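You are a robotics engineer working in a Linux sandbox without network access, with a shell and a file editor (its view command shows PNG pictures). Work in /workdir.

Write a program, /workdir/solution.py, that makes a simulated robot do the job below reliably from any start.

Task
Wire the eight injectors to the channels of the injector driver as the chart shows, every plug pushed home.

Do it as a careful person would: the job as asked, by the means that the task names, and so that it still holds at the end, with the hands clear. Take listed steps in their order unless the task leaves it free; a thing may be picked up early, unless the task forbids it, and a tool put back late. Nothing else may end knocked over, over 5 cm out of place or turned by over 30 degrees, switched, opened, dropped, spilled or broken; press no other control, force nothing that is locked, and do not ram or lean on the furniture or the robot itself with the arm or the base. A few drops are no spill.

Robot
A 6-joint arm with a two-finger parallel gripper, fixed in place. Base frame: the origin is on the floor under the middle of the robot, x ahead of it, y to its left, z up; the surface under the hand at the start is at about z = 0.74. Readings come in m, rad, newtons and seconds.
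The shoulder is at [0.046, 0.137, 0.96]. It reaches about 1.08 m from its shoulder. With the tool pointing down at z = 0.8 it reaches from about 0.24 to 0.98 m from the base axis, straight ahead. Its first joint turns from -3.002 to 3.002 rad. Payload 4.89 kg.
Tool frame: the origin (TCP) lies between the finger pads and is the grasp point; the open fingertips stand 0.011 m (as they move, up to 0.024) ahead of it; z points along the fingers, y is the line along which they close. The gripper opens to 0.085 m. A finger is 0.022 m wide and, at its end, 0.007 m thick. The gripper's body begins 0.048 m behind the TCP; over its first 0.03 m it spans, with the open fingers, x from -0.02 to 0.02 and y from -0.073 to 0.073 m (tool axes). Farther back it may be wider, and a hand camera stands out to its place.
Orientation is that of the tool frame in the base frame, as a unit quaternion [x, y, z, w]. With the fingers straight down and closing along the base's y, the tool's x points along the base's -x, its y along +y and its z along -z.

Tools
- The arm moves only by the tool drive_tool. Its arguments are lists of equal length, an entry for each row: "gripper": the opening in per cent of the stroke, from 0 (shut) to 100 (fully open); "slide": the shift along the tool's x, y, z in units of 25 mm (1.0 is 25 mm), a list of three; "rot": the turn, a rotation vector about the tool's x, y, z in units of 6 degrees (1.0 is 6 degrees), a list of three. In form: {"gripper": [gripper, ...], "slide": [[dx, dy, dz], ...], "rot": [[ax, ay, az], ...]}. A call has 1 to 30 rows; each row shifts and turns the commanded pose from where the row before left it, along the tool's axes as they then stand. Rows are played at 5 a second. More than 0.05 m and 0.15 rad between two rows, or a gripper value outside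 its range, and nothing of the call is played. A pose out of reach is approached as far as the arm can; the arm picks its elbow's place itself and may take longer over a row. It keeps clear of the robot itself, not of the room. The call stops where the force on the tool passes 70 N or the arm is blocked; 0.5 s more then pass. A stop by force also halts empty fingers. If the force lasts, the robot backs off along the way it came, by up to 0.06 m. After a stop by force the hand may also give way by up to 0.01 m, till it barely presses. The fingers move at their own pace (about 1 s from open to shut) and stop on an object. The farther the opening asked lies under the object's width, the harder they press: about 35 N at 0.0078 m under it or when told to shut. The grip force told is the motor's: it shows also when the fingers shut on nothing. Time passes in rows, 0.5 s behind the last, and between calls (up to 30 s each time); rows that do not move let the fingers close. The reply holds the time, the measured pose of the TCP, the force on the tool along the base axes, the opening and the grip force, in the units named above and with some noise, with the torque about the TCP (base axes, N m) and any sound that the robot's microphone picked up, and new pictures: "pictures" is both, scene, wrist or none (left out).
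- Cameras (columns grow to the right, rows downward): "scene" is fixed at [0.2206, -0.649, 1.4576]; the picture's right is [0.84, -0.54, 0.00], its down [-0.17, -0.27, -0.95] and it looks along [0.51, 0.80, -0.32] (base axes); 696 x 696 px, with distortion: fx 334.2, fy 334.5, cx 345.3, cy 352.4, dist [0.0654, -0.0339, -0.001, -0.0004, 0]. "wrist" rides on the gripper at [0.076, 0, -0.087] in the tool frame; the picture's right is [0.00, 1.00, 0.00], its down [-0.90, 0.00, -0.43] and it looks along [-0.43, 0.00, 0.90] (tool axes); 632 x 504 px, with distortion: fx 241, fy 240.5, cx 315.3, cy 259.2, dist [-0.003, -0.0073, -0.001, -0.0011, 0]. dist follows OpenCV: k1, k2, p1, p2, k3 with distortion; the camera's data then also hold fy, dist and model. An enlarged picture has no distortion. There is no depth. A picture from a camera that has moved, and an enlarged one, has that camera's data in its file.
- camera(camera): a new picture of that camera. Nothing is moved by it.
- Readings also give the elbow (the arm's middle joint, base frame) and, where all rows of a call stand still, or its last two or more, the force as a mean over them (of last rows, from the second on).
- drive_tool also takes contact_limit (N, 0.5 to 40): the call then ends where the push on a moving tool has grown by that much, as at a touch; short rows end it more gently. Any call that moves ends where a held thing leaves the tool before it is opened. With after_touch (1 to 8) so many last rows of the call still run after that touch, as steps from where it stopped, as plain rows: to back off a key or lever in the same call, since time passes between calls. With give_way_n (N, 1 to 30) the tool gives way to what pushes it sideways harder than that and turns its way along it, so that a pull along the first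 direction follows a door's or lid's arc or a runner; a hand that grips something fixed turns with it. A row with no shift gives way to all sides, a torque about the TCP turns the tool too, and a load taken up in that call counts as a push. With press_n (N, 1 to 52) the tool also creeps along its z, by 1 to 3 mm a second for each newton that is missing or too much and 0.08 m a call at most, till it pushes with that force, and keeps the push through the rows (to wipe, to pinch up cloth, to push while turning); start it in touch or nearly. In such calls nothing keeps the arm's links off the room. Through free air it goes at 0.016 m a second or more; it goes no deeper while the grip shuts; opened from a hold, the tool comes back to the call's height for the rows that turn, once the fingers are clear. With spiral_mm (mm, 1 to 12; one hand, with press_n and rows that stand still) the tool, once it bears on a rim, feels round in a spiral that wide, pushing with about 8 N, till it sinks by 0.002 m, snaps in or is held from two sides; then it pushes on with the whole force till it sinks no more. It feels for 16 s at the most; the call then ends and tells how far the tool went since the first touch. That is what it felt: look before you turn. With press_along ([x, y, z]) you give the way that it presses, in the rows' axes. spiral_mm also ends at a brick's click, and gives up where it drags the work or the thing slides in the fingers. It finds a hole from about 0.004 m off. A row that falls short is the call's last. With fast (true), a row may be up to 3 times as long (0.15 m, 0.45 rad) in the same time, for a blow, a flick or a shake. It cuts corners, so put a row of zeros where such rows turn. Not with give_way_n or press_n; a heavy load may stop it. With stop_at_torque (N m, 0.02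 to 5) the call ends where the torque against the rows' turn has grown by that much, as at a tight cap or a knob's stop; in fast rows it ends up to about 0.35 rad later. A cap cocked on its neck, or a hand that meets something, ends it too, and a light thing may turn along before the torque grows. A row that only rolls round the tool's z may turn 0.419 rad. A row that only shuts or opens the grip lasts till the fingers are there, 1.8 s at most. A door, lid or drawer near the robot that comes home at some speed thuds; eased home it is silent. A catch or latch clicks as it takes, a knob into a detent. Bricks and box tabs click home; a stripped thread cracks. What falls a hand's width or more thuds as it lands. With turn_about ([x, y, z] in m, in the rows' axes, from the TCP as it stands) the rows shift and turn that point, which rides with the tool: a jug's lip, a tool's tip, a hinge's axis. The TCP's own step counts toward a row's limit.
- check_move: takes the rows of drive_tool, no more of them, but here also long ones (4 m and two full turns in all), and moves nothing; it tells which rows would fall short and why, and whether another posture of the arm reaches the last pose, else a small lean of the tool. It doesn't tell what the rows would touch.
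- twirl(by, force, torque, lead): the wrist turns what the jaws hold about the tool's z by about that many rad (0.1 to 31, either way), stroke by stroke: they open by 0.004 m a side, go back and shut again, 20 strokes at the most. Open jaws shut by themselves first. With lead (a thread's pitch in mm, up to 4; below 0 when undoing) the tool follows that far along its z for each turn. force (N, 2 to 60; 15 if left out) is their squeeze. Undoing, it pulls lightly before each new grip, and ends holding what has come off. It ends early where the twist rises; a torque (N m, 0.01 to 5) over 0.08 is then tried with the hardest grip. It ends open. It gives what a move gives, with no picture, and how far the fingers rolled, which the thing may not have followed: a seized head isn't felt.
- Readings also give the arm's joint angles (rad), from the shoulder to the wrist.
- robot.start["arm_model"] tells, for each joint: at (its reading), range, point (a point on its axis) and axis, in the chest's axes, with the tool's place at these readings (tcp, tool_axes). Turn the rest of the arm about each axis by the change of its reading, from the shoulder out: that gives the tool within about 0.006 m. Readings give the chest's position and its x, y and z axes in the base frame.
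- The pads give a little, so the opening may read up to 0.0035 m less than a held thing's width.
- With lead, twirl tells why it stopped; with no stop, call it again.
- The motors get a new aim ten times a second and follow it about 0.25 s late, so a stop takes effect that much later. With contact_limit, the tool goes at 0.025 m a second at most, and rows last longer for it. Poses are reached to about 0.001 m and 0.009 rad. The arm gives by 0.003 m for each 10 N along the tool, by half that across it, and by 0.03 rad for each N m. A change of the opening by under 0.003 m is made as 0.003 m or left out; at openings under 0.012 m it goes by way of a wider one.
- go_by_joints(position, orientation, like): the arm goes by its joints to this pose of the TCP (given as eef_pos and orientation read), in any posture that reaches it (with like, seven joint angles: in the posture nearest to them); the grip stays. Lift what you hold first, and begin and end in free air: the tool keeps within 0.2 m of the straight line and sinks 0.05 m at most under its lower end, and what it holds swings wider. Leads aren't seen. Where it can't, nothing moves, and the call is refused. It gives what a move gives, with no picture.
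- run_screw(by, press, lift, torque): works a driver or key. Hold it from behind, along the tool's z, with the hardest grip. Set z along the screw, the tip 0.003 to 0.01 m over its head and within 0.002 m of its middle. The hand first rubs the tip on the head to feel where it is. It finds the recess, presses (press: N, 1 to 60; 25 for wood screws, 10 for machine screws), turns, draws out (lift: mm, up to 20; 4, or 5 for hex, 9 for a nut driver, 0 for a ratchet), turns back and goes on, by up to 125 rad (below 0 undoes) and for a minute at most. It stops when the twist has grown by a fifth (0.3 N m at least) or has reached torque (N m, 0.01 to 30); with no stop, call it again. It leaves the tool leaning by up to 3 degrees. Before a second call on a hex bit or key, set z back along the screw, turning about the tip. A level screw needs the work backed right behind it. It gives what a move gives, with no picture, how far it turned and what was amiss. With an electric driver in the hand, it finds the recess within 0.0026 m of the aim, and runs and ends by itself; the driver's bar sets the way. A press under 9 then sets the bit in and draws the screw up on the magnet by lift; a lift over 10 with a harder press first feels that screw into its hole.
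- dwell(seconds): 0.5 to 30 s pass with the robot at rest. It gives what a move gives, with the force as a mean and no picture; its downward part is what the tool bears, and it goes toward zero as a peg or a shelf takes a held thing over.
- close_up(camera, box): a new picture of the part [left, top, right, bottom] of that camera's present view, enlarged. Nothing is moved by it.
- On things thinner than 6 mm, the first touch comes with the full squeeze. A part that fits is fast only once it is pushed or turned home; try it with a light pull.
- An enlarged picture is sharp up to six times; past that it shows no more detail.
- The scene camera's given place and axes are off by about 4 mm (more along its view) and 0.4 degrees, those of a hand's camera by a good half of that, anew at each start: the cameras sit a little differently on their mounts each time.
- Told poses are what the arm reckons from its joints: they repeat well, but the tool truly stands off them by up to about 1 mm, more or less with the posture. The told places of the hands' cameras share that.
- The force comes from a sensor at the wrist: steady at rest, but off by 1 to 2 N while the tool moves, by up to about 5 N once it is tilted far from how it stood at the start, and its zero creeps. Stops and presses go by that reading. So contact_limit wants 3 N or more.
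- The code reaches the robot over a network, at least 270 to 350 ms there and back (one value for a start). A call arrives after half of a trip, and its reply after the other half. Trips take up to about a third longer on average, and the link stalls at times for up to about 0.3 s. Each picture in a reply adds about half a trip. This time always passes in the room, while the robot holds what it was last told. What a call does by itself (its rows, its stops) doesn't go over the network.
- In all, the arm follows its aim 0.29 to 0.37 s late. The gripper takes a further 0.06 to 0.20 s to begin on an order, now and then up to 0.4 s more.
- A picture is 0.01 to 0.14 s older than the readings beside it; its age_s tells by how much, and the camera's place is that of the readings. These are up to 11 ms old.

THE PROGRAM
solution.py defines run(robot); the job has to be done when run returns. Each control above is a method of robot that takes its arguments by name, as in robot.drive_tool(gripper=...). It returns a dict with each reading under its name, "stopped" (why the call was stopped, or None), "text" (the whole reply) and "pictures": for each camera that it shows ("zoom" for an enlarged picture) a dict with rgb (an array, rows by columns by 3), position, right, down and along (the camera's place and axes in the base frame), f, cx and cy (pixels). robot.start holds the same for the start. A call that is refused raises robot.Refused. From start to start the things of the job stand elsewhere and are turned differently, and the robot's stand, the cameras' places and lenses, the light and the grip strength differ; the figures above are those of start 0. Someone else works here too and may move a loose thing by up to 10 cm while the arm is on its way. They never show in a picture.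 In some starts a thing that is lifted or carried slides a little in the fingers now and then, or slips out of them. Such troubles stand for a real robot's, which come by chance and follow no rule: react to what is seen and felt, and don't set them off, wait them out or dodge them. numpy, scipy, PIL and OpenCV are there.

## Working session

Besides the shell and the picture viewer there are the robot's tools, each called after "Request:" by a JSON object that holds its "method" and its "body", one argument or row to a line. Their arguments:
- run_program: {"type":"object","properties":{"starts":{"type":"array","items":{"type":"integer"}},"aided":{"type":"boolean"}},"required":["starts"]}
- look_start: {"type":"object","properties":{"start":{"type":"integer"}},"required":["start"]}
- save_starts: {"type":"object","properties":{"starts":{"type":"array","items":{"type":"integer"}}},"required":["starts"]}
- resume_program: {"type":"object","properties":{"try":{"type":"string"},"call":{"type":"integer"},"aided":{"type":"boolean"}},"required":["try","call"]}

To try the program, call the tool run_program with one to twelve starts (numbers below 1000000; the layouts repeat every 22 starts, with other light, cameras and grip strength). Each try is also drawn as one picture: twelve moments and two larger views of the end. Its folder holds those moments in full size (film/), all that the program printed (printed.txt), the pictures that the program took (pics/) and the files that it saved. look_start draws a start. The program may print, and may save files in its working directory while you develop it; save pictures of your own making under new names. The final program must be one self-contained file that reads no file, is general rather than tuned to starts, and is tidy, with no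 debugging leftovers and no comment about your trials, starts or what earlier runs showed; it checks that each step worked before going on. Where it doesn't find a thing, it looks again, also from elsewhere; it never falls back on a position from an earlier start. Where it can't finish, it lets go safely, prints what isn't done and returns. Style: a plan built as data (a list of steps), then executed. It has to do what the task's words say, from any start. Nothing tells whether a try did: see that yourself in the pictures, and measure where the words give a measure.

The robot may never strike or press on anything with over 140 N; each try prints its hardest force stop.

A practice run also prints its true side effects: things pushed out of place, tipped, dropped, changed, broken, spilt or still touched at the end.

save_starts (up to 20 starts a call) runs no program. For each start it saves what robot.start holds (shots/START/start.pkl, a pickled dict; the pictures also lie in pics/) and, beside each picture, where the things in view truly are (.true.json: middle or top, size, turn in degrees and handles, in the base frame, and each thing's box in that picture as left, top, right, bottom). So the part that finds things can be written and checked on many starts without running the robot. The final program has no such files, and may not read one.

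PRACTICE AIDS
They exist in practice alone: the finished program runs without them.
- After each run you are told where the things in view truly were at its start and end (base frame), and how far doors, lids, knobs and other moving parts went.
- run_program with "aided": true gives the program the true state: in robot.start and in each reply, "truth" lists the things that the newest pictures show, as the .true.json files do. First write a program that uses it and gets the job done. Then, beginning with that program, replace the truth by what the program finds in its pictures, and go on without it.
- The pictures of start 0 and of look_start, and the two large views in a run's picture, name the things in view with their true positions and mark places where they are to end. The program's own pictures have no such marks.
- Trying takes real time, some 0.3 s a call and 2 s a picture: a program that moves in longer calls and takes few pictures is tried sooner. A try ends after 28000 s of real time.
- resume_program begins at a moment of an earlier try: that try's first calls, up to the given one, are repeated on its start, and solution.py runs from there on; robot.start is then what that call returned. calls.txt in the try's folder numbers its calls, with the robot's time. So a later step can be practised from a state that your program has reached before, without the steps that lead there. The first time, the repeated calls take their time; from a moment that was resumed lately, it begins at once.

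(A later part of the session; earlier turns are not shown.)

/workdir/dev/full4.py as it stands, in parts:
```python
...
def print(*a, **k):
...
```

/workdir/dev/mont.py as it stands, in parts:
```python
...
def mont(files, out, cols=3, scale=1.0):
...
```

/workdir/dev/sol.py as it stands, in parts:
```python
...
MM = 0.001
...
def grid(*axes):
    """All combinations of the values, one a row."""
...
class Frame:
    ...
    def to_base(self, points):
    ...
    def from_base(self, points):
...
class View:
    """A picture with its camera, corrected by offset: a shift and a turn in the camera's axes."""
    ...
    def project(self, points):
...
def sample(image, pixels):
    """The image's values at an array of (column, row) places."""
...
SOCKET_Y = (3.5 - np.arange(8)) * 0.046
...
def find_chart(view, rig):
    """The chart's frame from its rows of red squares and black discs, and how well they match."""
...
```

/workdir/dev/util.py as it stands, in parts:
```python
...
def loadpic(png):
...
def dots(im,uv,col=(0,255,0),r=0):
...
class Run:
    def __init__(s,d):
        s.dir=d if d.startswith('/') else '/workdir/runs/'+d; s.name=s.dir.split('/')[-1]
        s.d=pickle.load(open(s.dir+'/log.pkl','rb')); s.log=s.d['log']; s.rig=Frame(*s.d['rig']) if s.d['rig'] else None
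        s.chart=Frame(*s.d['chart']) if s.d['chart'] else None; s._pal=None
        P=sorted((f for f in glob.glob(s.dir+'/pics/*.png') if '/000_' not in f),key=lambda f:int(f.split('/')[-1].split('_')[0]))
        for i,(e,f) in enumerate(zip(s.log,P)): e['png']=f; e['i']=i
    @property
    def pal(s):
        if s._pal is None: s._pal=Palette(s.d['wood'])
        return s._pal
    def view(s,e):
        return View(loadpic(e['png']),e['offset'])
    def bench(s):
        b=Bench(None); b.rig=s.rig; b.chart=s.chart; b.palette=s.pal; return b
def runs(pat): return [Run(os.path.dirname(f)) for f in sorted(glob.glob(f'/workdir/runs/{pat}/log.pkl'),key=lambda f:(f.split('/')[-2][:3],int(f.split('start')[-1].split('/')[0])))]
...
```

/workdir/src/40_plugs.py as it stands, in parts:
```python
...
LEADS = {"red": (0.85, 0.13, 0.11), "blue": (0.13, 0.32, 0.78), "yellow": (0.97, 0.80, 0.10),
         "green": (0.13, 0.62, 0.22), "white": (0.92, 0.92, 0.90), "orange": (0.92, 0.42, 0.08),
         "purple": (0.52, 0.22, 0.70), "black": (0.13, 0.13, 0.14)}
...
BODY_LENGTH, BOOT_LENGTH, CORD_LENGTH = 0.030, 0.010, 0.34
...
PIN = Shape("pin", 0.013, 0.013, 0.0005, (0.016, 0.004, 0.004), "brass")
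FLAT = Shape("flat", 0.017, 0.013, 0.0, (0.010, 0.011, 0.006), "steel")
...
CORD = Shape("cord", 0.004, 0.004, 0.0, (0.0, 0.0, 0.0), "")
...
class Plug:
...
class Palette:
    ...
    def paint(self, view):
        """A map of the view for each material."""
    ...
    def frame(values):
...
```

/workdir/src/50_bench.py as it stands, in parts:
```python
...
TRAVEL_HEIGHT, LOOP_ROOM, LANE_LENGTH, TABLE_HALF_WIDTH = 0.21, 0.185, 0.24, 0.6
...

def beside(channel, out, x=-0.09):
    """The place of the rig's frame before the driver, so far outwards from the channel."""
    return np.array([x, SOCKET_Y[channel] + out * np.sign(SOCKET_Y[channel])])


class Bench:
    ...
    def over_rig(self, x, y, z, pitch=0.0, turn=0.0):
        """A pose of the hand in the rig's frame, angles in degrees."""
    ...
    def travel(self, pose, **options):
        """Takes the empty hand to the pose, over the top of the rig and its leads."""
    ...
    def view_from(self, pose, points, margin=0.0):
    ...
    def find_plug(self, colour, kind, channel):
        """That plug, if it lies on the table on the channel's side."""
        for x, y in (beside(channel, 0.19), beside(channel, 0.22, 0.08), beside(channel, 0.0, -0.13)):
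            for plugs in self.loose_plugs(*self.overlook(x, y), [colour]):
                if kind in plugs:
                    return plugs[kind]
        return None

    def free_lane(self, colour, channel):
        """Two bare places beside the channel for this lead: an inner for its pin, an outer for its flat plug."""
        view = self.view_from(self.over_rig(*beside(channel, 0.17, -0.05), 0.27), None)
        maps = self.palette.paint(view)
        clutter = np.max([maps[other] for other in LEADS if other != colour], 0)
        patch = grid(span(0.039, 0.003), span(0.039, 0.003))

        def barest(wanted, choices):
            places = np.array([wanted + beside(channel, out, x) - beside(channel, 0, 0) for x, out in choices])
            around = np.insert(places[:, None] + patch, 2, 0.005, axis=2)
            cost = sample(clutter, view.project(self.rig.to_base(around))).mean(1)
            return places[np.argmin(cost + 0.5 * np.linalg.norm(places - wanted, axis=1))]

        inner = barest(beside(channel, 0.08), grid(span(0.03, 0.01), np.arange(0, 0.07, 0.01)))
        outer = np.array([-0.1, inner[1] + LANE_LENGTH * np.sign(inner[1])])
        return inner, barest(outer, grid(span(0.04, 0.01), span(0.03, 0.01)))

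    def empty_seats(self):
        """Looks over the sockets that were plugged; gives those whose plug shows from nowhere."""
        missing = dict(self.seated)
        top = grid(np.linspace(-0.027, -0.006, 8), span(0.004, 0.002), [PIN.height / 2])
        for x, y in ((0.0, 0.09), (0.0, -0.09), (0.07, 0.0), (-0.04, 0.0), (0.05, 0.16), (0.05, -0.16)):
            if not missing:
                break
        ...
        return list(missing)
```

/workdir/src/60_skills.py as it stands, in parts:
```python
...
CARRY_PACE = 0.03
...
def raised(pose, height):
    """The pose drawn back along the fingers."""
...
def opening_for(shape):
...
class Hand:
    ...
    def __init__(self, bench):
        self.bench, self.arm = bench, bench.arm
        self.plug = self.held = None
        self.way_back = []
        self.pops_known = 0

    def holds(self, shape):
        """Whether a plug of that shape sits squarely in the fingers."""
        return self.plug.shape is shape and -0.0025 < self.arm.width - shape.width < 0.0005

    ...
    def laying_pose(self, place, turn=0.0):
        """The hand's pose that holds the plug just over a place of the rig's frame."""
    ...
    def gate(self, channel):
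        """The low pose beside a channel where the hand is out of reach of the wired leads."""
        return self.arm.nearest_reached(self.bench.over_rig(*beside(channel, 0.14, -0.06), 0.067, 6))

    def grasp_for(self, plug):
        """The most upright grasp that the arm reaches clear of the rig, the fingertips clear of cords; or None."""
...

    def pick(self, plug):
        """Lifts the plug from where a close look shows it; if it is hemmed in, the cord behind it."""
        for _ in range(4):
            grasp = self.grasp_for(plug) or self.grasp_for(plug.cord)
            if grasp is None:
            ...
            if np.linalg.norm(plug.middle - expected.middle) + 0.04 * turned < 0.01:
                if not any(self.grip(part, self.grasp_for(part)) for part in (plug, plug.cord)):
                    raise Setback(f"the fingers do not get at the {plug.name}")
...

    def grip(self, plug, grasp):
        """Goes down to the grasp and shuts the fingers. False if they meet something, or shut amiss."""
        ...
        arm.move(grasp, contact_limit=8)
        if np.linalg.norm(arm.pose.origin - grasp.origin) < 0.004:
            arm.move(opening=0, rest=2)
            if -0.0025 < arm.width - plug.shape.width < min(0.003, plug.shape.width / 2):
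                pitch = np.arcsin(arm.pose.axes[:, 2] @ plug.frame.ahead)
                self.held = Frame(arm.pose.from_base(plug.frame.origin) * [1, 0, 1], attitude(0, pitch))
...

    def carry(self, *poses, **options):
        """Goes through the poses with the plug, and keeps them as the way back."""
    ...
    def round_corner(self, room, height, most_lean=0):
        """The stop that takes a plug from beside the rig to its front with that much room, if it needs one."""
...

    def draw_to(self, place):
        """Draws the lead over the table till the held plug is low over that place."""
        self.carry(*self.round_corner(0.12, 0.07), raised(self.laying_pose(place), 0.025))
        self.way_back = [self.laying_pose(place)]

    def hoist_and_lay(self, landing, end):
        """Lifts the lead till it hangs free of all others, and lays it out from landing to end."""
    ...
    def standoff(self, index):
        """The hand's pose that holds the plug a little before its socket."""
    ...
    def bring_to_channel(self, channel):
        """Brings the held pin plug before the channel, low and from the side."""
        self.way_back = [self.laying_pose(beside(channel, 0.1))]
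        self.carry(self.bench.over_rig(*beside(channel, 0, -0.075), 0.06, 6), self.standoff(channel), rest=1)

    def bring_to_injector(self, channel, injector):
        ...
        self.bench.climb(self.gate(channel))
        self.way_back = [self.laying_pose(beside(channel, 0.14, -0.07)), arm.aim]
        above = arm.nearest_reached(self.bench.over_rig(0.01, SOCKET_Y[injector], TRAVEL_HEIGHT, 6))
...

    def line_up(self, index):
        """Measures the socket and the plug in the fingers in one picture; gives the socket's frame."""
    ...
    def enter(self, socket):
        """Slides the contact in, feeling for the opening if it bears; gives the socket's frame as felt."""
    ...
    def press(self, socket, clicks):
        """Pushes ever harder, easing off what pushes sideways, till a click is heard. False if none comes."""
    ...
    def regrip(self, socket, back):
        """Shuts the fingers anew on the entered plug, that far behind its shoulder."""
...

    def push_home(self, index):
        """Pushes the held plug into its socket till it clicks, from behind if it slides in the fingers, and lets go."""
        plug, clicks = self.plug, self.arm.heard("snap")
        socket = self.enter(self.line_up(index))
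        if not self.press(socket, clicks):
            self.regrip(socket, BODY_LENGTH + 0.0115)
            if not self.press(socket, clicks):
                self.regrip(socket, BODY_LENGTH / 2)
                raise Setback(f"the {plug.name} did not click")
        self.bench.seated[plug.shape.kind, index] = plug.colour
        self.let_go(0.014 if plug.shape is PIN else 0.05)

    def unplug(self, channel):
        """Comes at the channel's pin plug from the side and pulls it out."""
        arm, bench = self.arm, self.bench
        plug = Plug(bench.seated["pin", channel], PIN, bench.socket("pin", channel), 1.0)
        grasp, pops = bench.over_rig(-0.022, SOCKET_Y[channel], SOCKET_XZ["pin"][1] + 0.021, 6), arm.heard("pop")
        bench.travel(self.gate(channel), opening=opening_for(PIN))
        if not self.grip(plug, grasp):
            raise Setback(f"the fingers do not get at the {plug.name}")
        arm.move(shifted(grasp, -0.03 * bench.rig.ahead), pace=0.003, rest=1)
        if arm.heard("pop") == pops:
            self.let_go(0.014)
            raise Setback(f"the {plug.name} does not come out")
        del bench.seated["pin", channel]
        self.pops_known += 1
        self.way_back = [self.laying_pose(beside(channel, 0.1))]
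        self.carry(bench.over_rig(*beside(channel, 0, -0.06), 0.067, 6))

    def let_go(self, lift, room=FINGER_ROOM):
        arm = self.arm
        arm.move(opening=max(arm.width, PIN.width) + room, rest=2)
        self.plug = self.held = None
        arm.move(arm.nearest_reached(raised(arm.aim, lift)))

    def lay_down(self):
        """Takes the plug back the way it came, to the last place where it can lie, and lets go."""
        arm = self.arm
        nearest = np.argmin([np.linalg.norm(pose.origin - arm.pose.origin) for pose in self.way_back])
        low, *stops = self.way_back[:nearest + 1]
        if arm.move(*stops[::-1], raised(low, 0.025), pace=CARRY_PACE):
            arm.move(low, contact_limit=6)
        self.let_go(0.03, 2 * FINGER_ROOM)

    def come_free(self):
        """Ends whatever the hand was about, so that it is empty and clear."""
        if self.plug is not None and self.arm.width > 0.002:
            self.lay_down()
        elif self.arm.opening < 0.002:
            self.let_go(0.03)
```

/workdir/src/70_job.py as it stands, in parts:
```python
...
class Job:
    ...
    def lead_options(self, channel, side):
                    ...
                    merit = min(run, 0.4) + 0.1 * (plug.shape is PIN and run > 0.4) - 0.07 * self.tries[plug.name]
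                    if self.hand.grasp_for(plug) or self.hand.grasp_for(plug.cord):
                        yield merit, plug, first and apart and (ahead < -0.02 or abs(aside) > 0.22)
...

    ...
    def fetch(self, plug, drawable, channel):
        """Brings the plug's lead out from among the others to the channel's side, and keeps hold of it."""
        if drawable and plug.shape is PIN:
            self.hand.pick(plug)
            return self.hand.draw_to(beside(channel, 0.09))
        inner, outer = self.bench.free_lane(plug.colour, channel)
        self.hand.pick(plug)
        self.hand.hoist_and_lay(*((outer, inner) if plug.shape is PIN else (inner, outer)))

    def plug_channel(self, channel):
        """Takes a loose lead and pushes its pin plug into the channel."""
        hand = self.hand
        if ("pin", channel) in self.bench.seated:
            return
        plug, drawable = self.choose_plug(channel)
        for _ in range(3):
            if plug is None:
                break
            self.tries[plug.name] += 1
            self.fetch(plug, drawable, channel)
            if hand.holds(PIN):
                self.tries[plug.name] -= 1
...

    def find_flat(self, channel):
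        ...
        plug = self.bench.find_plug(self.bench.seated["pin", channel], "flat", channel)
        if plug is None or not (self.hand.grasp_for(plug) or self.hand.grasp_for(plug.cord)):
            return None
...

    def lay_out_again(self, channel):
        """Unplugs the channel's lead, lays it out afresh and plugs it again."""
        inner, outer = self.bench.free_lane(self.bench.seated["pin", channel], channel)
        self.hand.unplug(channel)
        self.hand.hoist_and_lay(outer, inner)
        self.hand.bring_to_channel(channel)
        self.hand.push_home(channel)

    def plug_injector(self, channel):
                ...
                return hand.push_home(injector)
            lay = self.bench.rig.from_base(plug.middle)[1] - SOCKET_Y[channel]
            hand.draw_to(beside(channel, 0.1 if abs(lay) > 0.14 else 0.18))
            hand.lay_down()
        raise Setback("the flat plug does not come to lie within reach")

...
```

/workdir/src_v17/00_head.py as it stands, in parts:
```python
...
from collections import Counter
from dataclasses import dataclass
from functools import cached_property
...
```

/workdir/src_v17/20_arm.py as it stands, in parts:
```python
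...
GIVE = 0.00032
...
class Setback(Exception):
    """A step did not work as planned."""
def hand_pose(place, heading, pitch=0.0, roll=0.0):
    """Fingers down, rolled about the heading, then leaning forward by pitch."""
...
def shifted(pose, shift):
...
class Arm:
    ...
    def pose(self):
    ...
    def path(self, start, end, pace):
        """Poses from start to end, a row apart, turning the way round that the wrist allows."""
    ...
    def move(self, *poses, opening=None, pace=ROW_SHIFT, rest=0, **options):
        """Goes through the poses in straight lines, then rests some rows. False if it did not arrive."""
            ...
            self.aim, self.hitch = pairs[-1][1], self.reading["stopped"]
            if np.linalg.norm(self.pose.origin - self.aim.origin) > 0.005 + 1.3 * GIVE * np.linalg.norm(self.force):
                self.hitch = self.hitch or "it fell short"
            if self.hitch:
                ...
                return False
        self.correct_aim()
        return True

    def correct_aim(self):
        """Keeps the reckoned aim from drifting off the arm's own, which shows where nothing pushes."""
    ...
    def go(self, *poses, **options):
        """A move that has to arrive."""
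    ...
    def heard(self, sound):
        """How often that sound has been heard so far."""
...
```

View /workdir/pics/a.png

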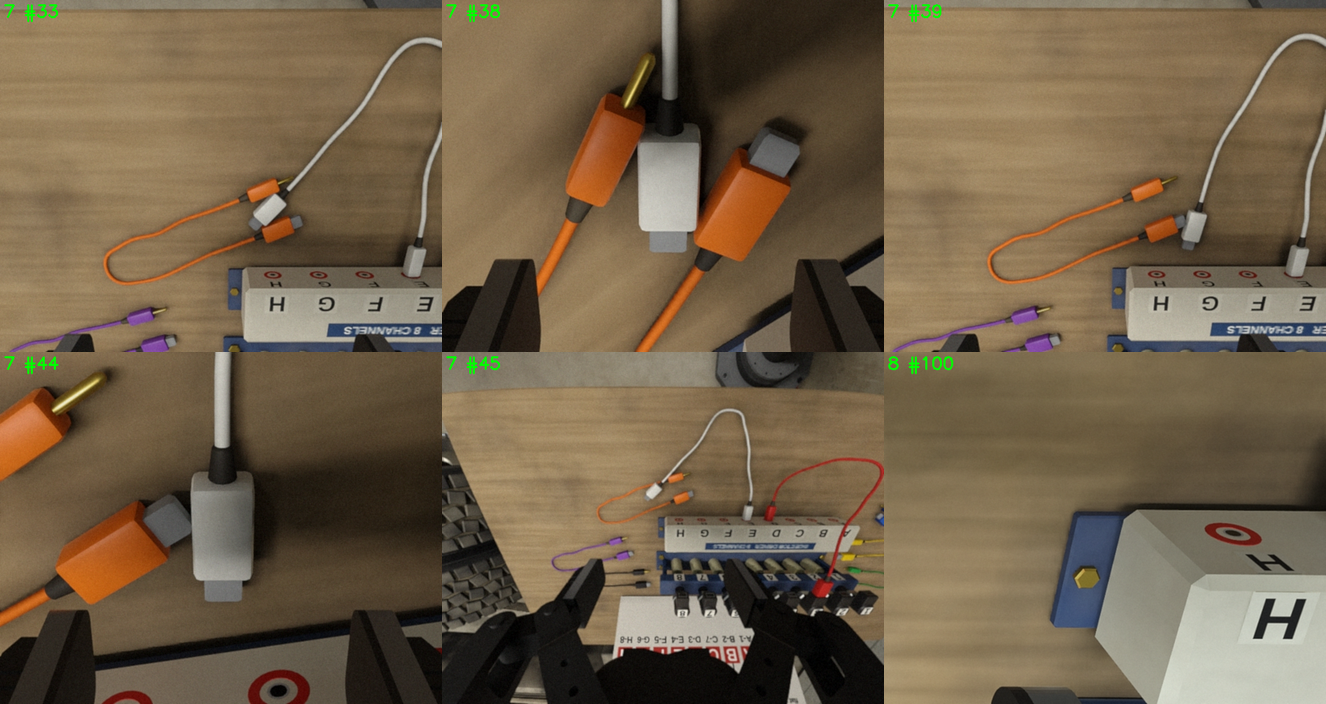

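```bash
cd /workdir && cp -r src src_v18 && python3 - <<'E'
def sub(p, pairs):
    s=open(p).read()
    for a,b in pairs:
        assert s.count(a)==1,(p,a,s.count(a)); s=s.replace(a,b)
    open(p,'w').write(s)
def block(p,a,b,new):
    s=open(p).read(); i=s.index(a); j=s.index(b,i); open(p,'w').write(s[:i]+new+s[j:])

sub('src/20_arm.py',[('''            if np.linalg.norm(self.pose.origin - self.aim.origin) > 0.005 + 1.3 * GIVE * np.linalg.norm(self.force):
''','''            miss = np.linalg.norm(self.pose.origin - self.aim.origin)
            if poses and miss > 0.005 + 1.3 * GIVE * np.linalg.norm(self.force):
'''),('''        self.correct_aim()
        return True''','''        if poses:
            self.correct_aim()
        return True''')])

sub('src/40_plugs.py',[('''    @property
    def cord(self):
        """The piece of cord behind the boot, as a thing to be gripped like a plug."""
        return Plug(self.colour, CORD, shifted(self.frame, -0.036 * self.frame.ahead), self.score)
''','''    @property
    def parts(self):
        """The plug, its nose and the cord behind its boot, each as a thing to be gripped like a plug."""
        nose = replace(self.shape, kind="nose")
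        return [self] + [Plug(self.colour, shape, shifted(self.frame, ahead * self.frame.ahead), self.score)
                         for shape, ahead in ((nose, 0.016), (CORD, -0.036))]
''')])
sub('src/00_head.py',[("from dataclasses import dataclass","from dataclasses import dataclass, replace")])

sub('src/50_bench.py',[('''def beside(channel, out, x=-0.09):
    """The place of the rig's frame before the driver, so far outwards from the channel."""
    return np.array([x, SOCKET_Y[channel] + out * np.sign(SOCKET_Y[channel])])
''','''def outwards(channel, x, out):
    """A shift in the rig's frame: x towards the driver, and out towards its end on the channel's side."""
    return np.stack([x, out * np.sign(SOCKET_Y[channel])], -1)


def beside(channel, x, out):
    return outwards(channel, x, out) + [0, SOCKET_Y[channel]]
'''),("(beside(channel, 0.19), beside(channel, 0.22, 0.08), beside(channel, 0.0, -0.13))","(beside(channel, -0.09, 0.19), beside(channel, 0.08, 0.22), beside(channel, -0.13, 0.0))")])
block('src/50_bench.py','    def free_lane','    def empty_seats','''    def free_lane(self, colour, channel):
        """Two bare places beside the channel, as far apart as the plugs of this lead come to lie."""
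        view = self.view_from(self.over_rig(*beside(channel, -0.075, 0.19), 0.27), None)
        maps = self.palette.paint(view)
        clutter = cv2.GaussianBlur(np.max([maps[other] for other in LEADS if other != colour], 0), (0, 0), 3) ** 3

        def barest(wanted, choices, patch):
            shifts = outwards(channel, *grid(*(np.arange(low, high + MM, 0.01) for low, high in choices)).T)
            patch = outwards(channel, *grid(*(np.arange(low, high + MM, 0.004) for low, high in patch)).T)
            around = np.insert(wanted + shifts[:, None] + patch, 2, 0.005, axis=2)
            cost = sample(clutter, view.project(self.rig.to_base(around))).mean(1)
            return wanted + shifts[np.argmin(cost + 0.05 * np.linalg.norm(shifts, axis=1))]

        inner = barest(beside(channel, -0.09, 0.08), ((-0.05, 0.01), (0, 0.08)), ((-0.032, 0.06), (-0.04, 0.04)))
        outer = [0, inner[1]] + outwards(channel, -0.1, LANE_LENGTH)
        return inner, barest(outer, ((-0.05, 0.04), (-0.03, 0.05)), ((-0.036, 0.036), (-0.11, 0.02)))

''')

p='src/60_skills.py'
sub(p,[('''        self.plug = self.held = None
        self.way_back = []
''','''        self.plug = self.held = self.resting_place = self.stuck = None
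        self.way_back = []
'''),("beside(channel, 0.14, -0.06), 0.067","beside(channel, -0.06, 0.14), 0.067"),
('''    def pick(self, plug):
''','''    def first_grasp(self, plug):
        return next(filter(None, map(self.grasp_for, plug.parts)), None)

    def pick(self, plug):
'''),("if it is hemmed in, the cord behind it.","if it is hemmed in, by its nose or its cord."),
("grasp = self.grasp_for(plug) or self.grasp_for(plug.cord)","grasp = self.first_grasp(plug)"),
("for part in (plug, plug.cord)","for part in plug.parts"),
('''        if np.linalg.norm(arm.pose.origin - grasp.origin) < 0.004:
            arm.move(opening=0, rest=2)
            if -0.0025 < arm.width - plug.shape.width < min(0.003, plug.shape.width / 2):
''','''        if (arm.pose.origin - grasp.origin)[2] < 0.0025:
            arm.move(opening=0, rest=2)
            spare = arm.width - plug.shape.width
            if -0.0025 < spare < min(0.003, plug.shape.width / 2) and (arm.pose.origin - grasp.origin)[2] < 0.003:
'''),
('''    def draw_to(self, place):
        """Draws the lead over the table till the held plug is low over that place."""
        self.carry(*self.round_corner(0.12, 0.07), raised(self.laying_pose(place), 0.025))
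        self.way_back = [self.laying_pose(place)]
''','''    def draw_in(self):
        """Draws the lead over the table till the held plug is low over its resting place."""
        low = self.laying_pose(self.resting_place)
        self.carry(*self.round_corner(0.12, 0.07), raised(low, 0.025))
        self.way_back = [low]
'''),
('''        self.way_back = [self.laying_pose(beside(channel, 0.1))]
        self.carry(self.bench.over_rig(*beside(channel, 0, -0.075), 0.06, 6), self.standoff(channel), rest=1)
''','''        self.way_back = [self.laying_pose(self.resting_place)]
        self.carry(self.bench.over_rig(-0.075, SOCKET_Y[channel], 0.06, 6), self.standoff(channel), rest=1)
'''),
("self.way_back = [self.laying_pose(beside(channel, 0.14, -0.07)), arm.aim]","self.way_back = [self.laying_pose(self.resting_place), self.gate(channel), arm.aim]"),
("-0.0025 < self.arm.width - shape.width < 0.0005","-0.0025 < self.arm.width - shape.width < (0.001 if shape is PIN else 0.0005)"),
])
block(p,'    def push_home','    def let_go','''    def push_home(self, index):
        """Pushes the held plug into its socket till it clicks, from behind if need be, and lets go."""
        plug, clicks = self.plug, self.arm.heard("snap")
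        socket = self.line_up(index)
        self.stuck = plug, index, self.way_back
        socket = self.enter(socket)
        if not self.press(socket, clicks):
            self.regrip(socket, BODY_LENGTH + 0.0115)
            if not self.press(socket, clicks):
                self.regrip(socket, BODY_LENGTH / 2)
                raise Setback(f"the {plug.name} did not click")
        self.bench.seated[plug.shape.kind, index] = plug.colour
        self.stuck = None
        self.let_go(0.014 if plug.shape is PIN else 0.05)

    def draw_out(self, plug, index, depth, way_back):
        """Grips a plug that is about that deep in its socket and draws it out. False if the fingers find none."""
        arm, bench, seat = self.arm, self.bench, (plug.shape.kind, index)
        plug = replace(plug, frame=shifted(bench.socket(*seat), depth * bench.rig.ahead))
        grasp = hand_pose(plug.frame.to_base([-0.021, 0, 0.018]), bench.rig.heading, np.radians(6))
        bench.travel(self.gate(index) if plug.shape is PIN else raised(grasp, 0.04), opening=opening_for(plug.shape))
        if not self.grip(plug, grasp):
            return False
        pops, self.way_back = arm.heard("pop"), way_back
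        arm.move(self.standoff(index), pace=0.003, rest=1)
        if arm.heard("pop") > pops:
            self.pops_known += 1
            bench.seated.pop(seat, None)
            self.stuck = plug, index, way_back
        if seat in bench.seated or not self.holds(plug.shape):
            self.let_go(0.014)
            raise Setback(f"the {plug.name} does not come out")
        self.stuck = None
        return True

    def push_stuck_plug(self):
        """Tries anew with a plug that may have stayed in its socket without a click."""
        plug, index, way_back = self.stuck
        if self.draw_out(plug, index, -0.005, way_back):
            self.push_home(index)
        self.stuck = None

    def unplug(self, channel):
        """Pulls the channel's pin plug out."""
        bench = self.bench
        plug = Plug(bench.seated["pin", channel], PIN, bench.socket("pin", channel), 1.0)
        if not self.draw_out(plug, channel, 0.0, [self.laying_pose(self.resting_place)]):
            raise Setback(f"the fingers do not get at the {plug.name}")
        self.carry(bench.over_rig(-0.06, SOCKET_Y[channel], 0.067, 6))

''')
block(p,'        if arm.move(*stops[::-1]','        self.let_go(0.03, 2','''        if arm.move(*stops[::-1], raised(low, 0.025), pace=CARRY_PACE):
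            self.stuck = None
            arm.move(low, contact_limit=6)
''')
sub(p,[('''        if self.plug is not None and self.arm.width > 0.002:
            self.lay_down()
        elif self.arm.opening < 0.002:
            self.let_go(0.03)
''','''        shut = self.arm.opening < 0.002
        if shut and self.plug is not None and self.arm.width > 0.0012:
            self.lay_down()
        elif shut or self.plug is not None:
            self.let_go(0.03)
''')])

p='src/70_job.py'
sub(p,[("if self.hand.grasp_for(plug) or self.hand.grasp_for(plug.cord):","if self.hand.first_grasp(plug):"),
("if plug is None or not (self.hand.grasp_for(plug) or self.hand.grasp_for(plug.cord)):","if plug is None or not self.hand.first_grasp(plug):"),
('''        if drawable and plug.shape is PIN:
            self.hand.pick(plug)
            return self.hand.draw_to(beside(channel, 0.09))
        inner, outer = self.bench.free_lane(plug.colour, channel)
        self.hand.pick(plug)
        self.hand.hoist_and_lay(*((outer, inner) if plug.shape is PIN else (inner, outer)))
''','''        hand = self.hand
        hand.resting_place, outer = self.bench.free_lane(plug.colour, channel)
        hand.pick(plug)
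        if plug.shape is not PIN:
            hand.hoist_and_lay(hand.resting_place + outwards(channel, -0.02, 0.02), outer)
        elif drawable:
            hand.draw_in()
        else:
            hand.hoist_and_lay(outer, hand.resting_place)
'''),
('''        hand = self.hand
        if ("pin", channel) in self.bench.seated:
''','''        hand = self.hand
        if hand.stuck:
            hand.push_stuck_plug()
        if ("pin", channel) in self.bench.seated:
'''),
('''        inner, outer = self.bench.free_lane(self.bench.seated["pin", channel], channel)
        self.hand.unplug(channel)
        self.hand.hoist_and_lay(outer, inner)
        self.hand.bring_to_channel(channel)
        self.hand.push_home(channel)
''','''        hand = self.hand
        hand.resting_place, outer = self.bench.free_lane(self.bench.seated["pin", channel], channel)
        hand.unplug(channel)
        hand.hoist_and_lay(outer, hand.resting_place)
        hand.bring_to_channel(channel)
        hand.push_home(channel)
'''),
('''            hand.pick(plug)
            if hand.holds(FLAT):''','''            hand.resting_place, _ = self.bench.free_lane(plug.colour, channel)
            hand.pick(plug)
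            if hand.holds(FLAT):'''),
('''            lay = self.bench.rig.from_base(plug.middle)[1] - SOCKET_Y[channel]
            hand.draw_to(beside(channel, 0.1 if abs(lay) > 0.14 else 0.18))
''','''            hand.draw_in()
''')])
E
dev/build.sh dev/hooks.py dev/full4.py; cat > dev/t_lane.py <<'E'
from util import *
ims=[]
for r in runs('018*'):
    b=r.bench()
    s=View(loadpic(r.dir+'/pics/000_scene.png')) if os.path.exists(r.dir+'/pics/000_scene.png') else None
    if s is not None:
        c0,q0=find_chart(s,r.rig); c1,q1=find_chart(View(loadpic(r.log[-1]['png'])),r.rig); print(r.name,(r.rig.from_base(r.chart.origin)*1e3).round(),(r.rig.from_base(c0.origin)*1e3).round(),round(q0,2),(r.rig.from_base(c1.origin)*1e3).round(),round(q1,2))
for name,i,col,ch in (('018_start4',62,'black',5),('018_start7',45,'white',4),('018_start6',26,'orange',4),('018_start13',23,'orange',4),('018_start8',11,'red',3),('018_start10',28,'white',4)):
    r=runs(name)[0]; b=r.bench(); v=r.view(r.log[i]); b.view_from=lambda *a:v
    inner,outer=b.free_lane(col,ch); im=v.rgb.copy(); print(name,r.log[i]['who'][1],inner,outer)
    dots(im,v.project(r.rig.to_base([[*inner,0],[*outer,0]])),(0,255,0),4); ims.append(im[20:330,60:572])
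mont(ims,'/workdir/pics/a.png',3,1.0)
E
cd dev && python3 t_lane.py
```

```text
018_start1 [247. 120.   0.] [270. 121.   0.] 0.14 [262.  72.   0.] 0.2
018_start4 [235.  26.   0.] [ 166. -206.    0.] 0.04 [240.  38.   0.] 0.82
018_start5 [254. -11.   0.] [281. -10.   0.] 0.37 [283. -56.   0.] 0.75
018_start6 [234. -32.   0.] [234. -21.   0.] 0.09 [236. -22.   0.] 0.79
018_start7 [ 241. -106.    0.] [251. -93.   0.] 0.53 [252. -97.   0.] 0.57
018_start8 [231.  88.   0.] [244.  93.   0.] 0.18 [242.  88.   0.] 0.84
018_start10 [ 224. -132.    0.] [ 225. -128.    0.] 0.76 [228.  64.   0.] 0.05
018_start13 [244. -22.   0.] [248. -24.   0.] 0.14 [242. -28.   0.] 0.74
018_start4 free_lane [-0.09  -0.149] [-0.14  -0.439]
018_start7 free_lane [-0.12  -0.103] [-0.1   -0.343]
018_start6 free_lane [-0.14  -0.183] [-0.1   -0.433]
018_start13 free_lane [-0.09  -0.103] [-0.14  -0.343]
018_start8 free_lane [-0.09   0.103] [-0.12   0.353]
018_start10 free_lane [-0.09  -0.103] [-0.1   -0.343]
```

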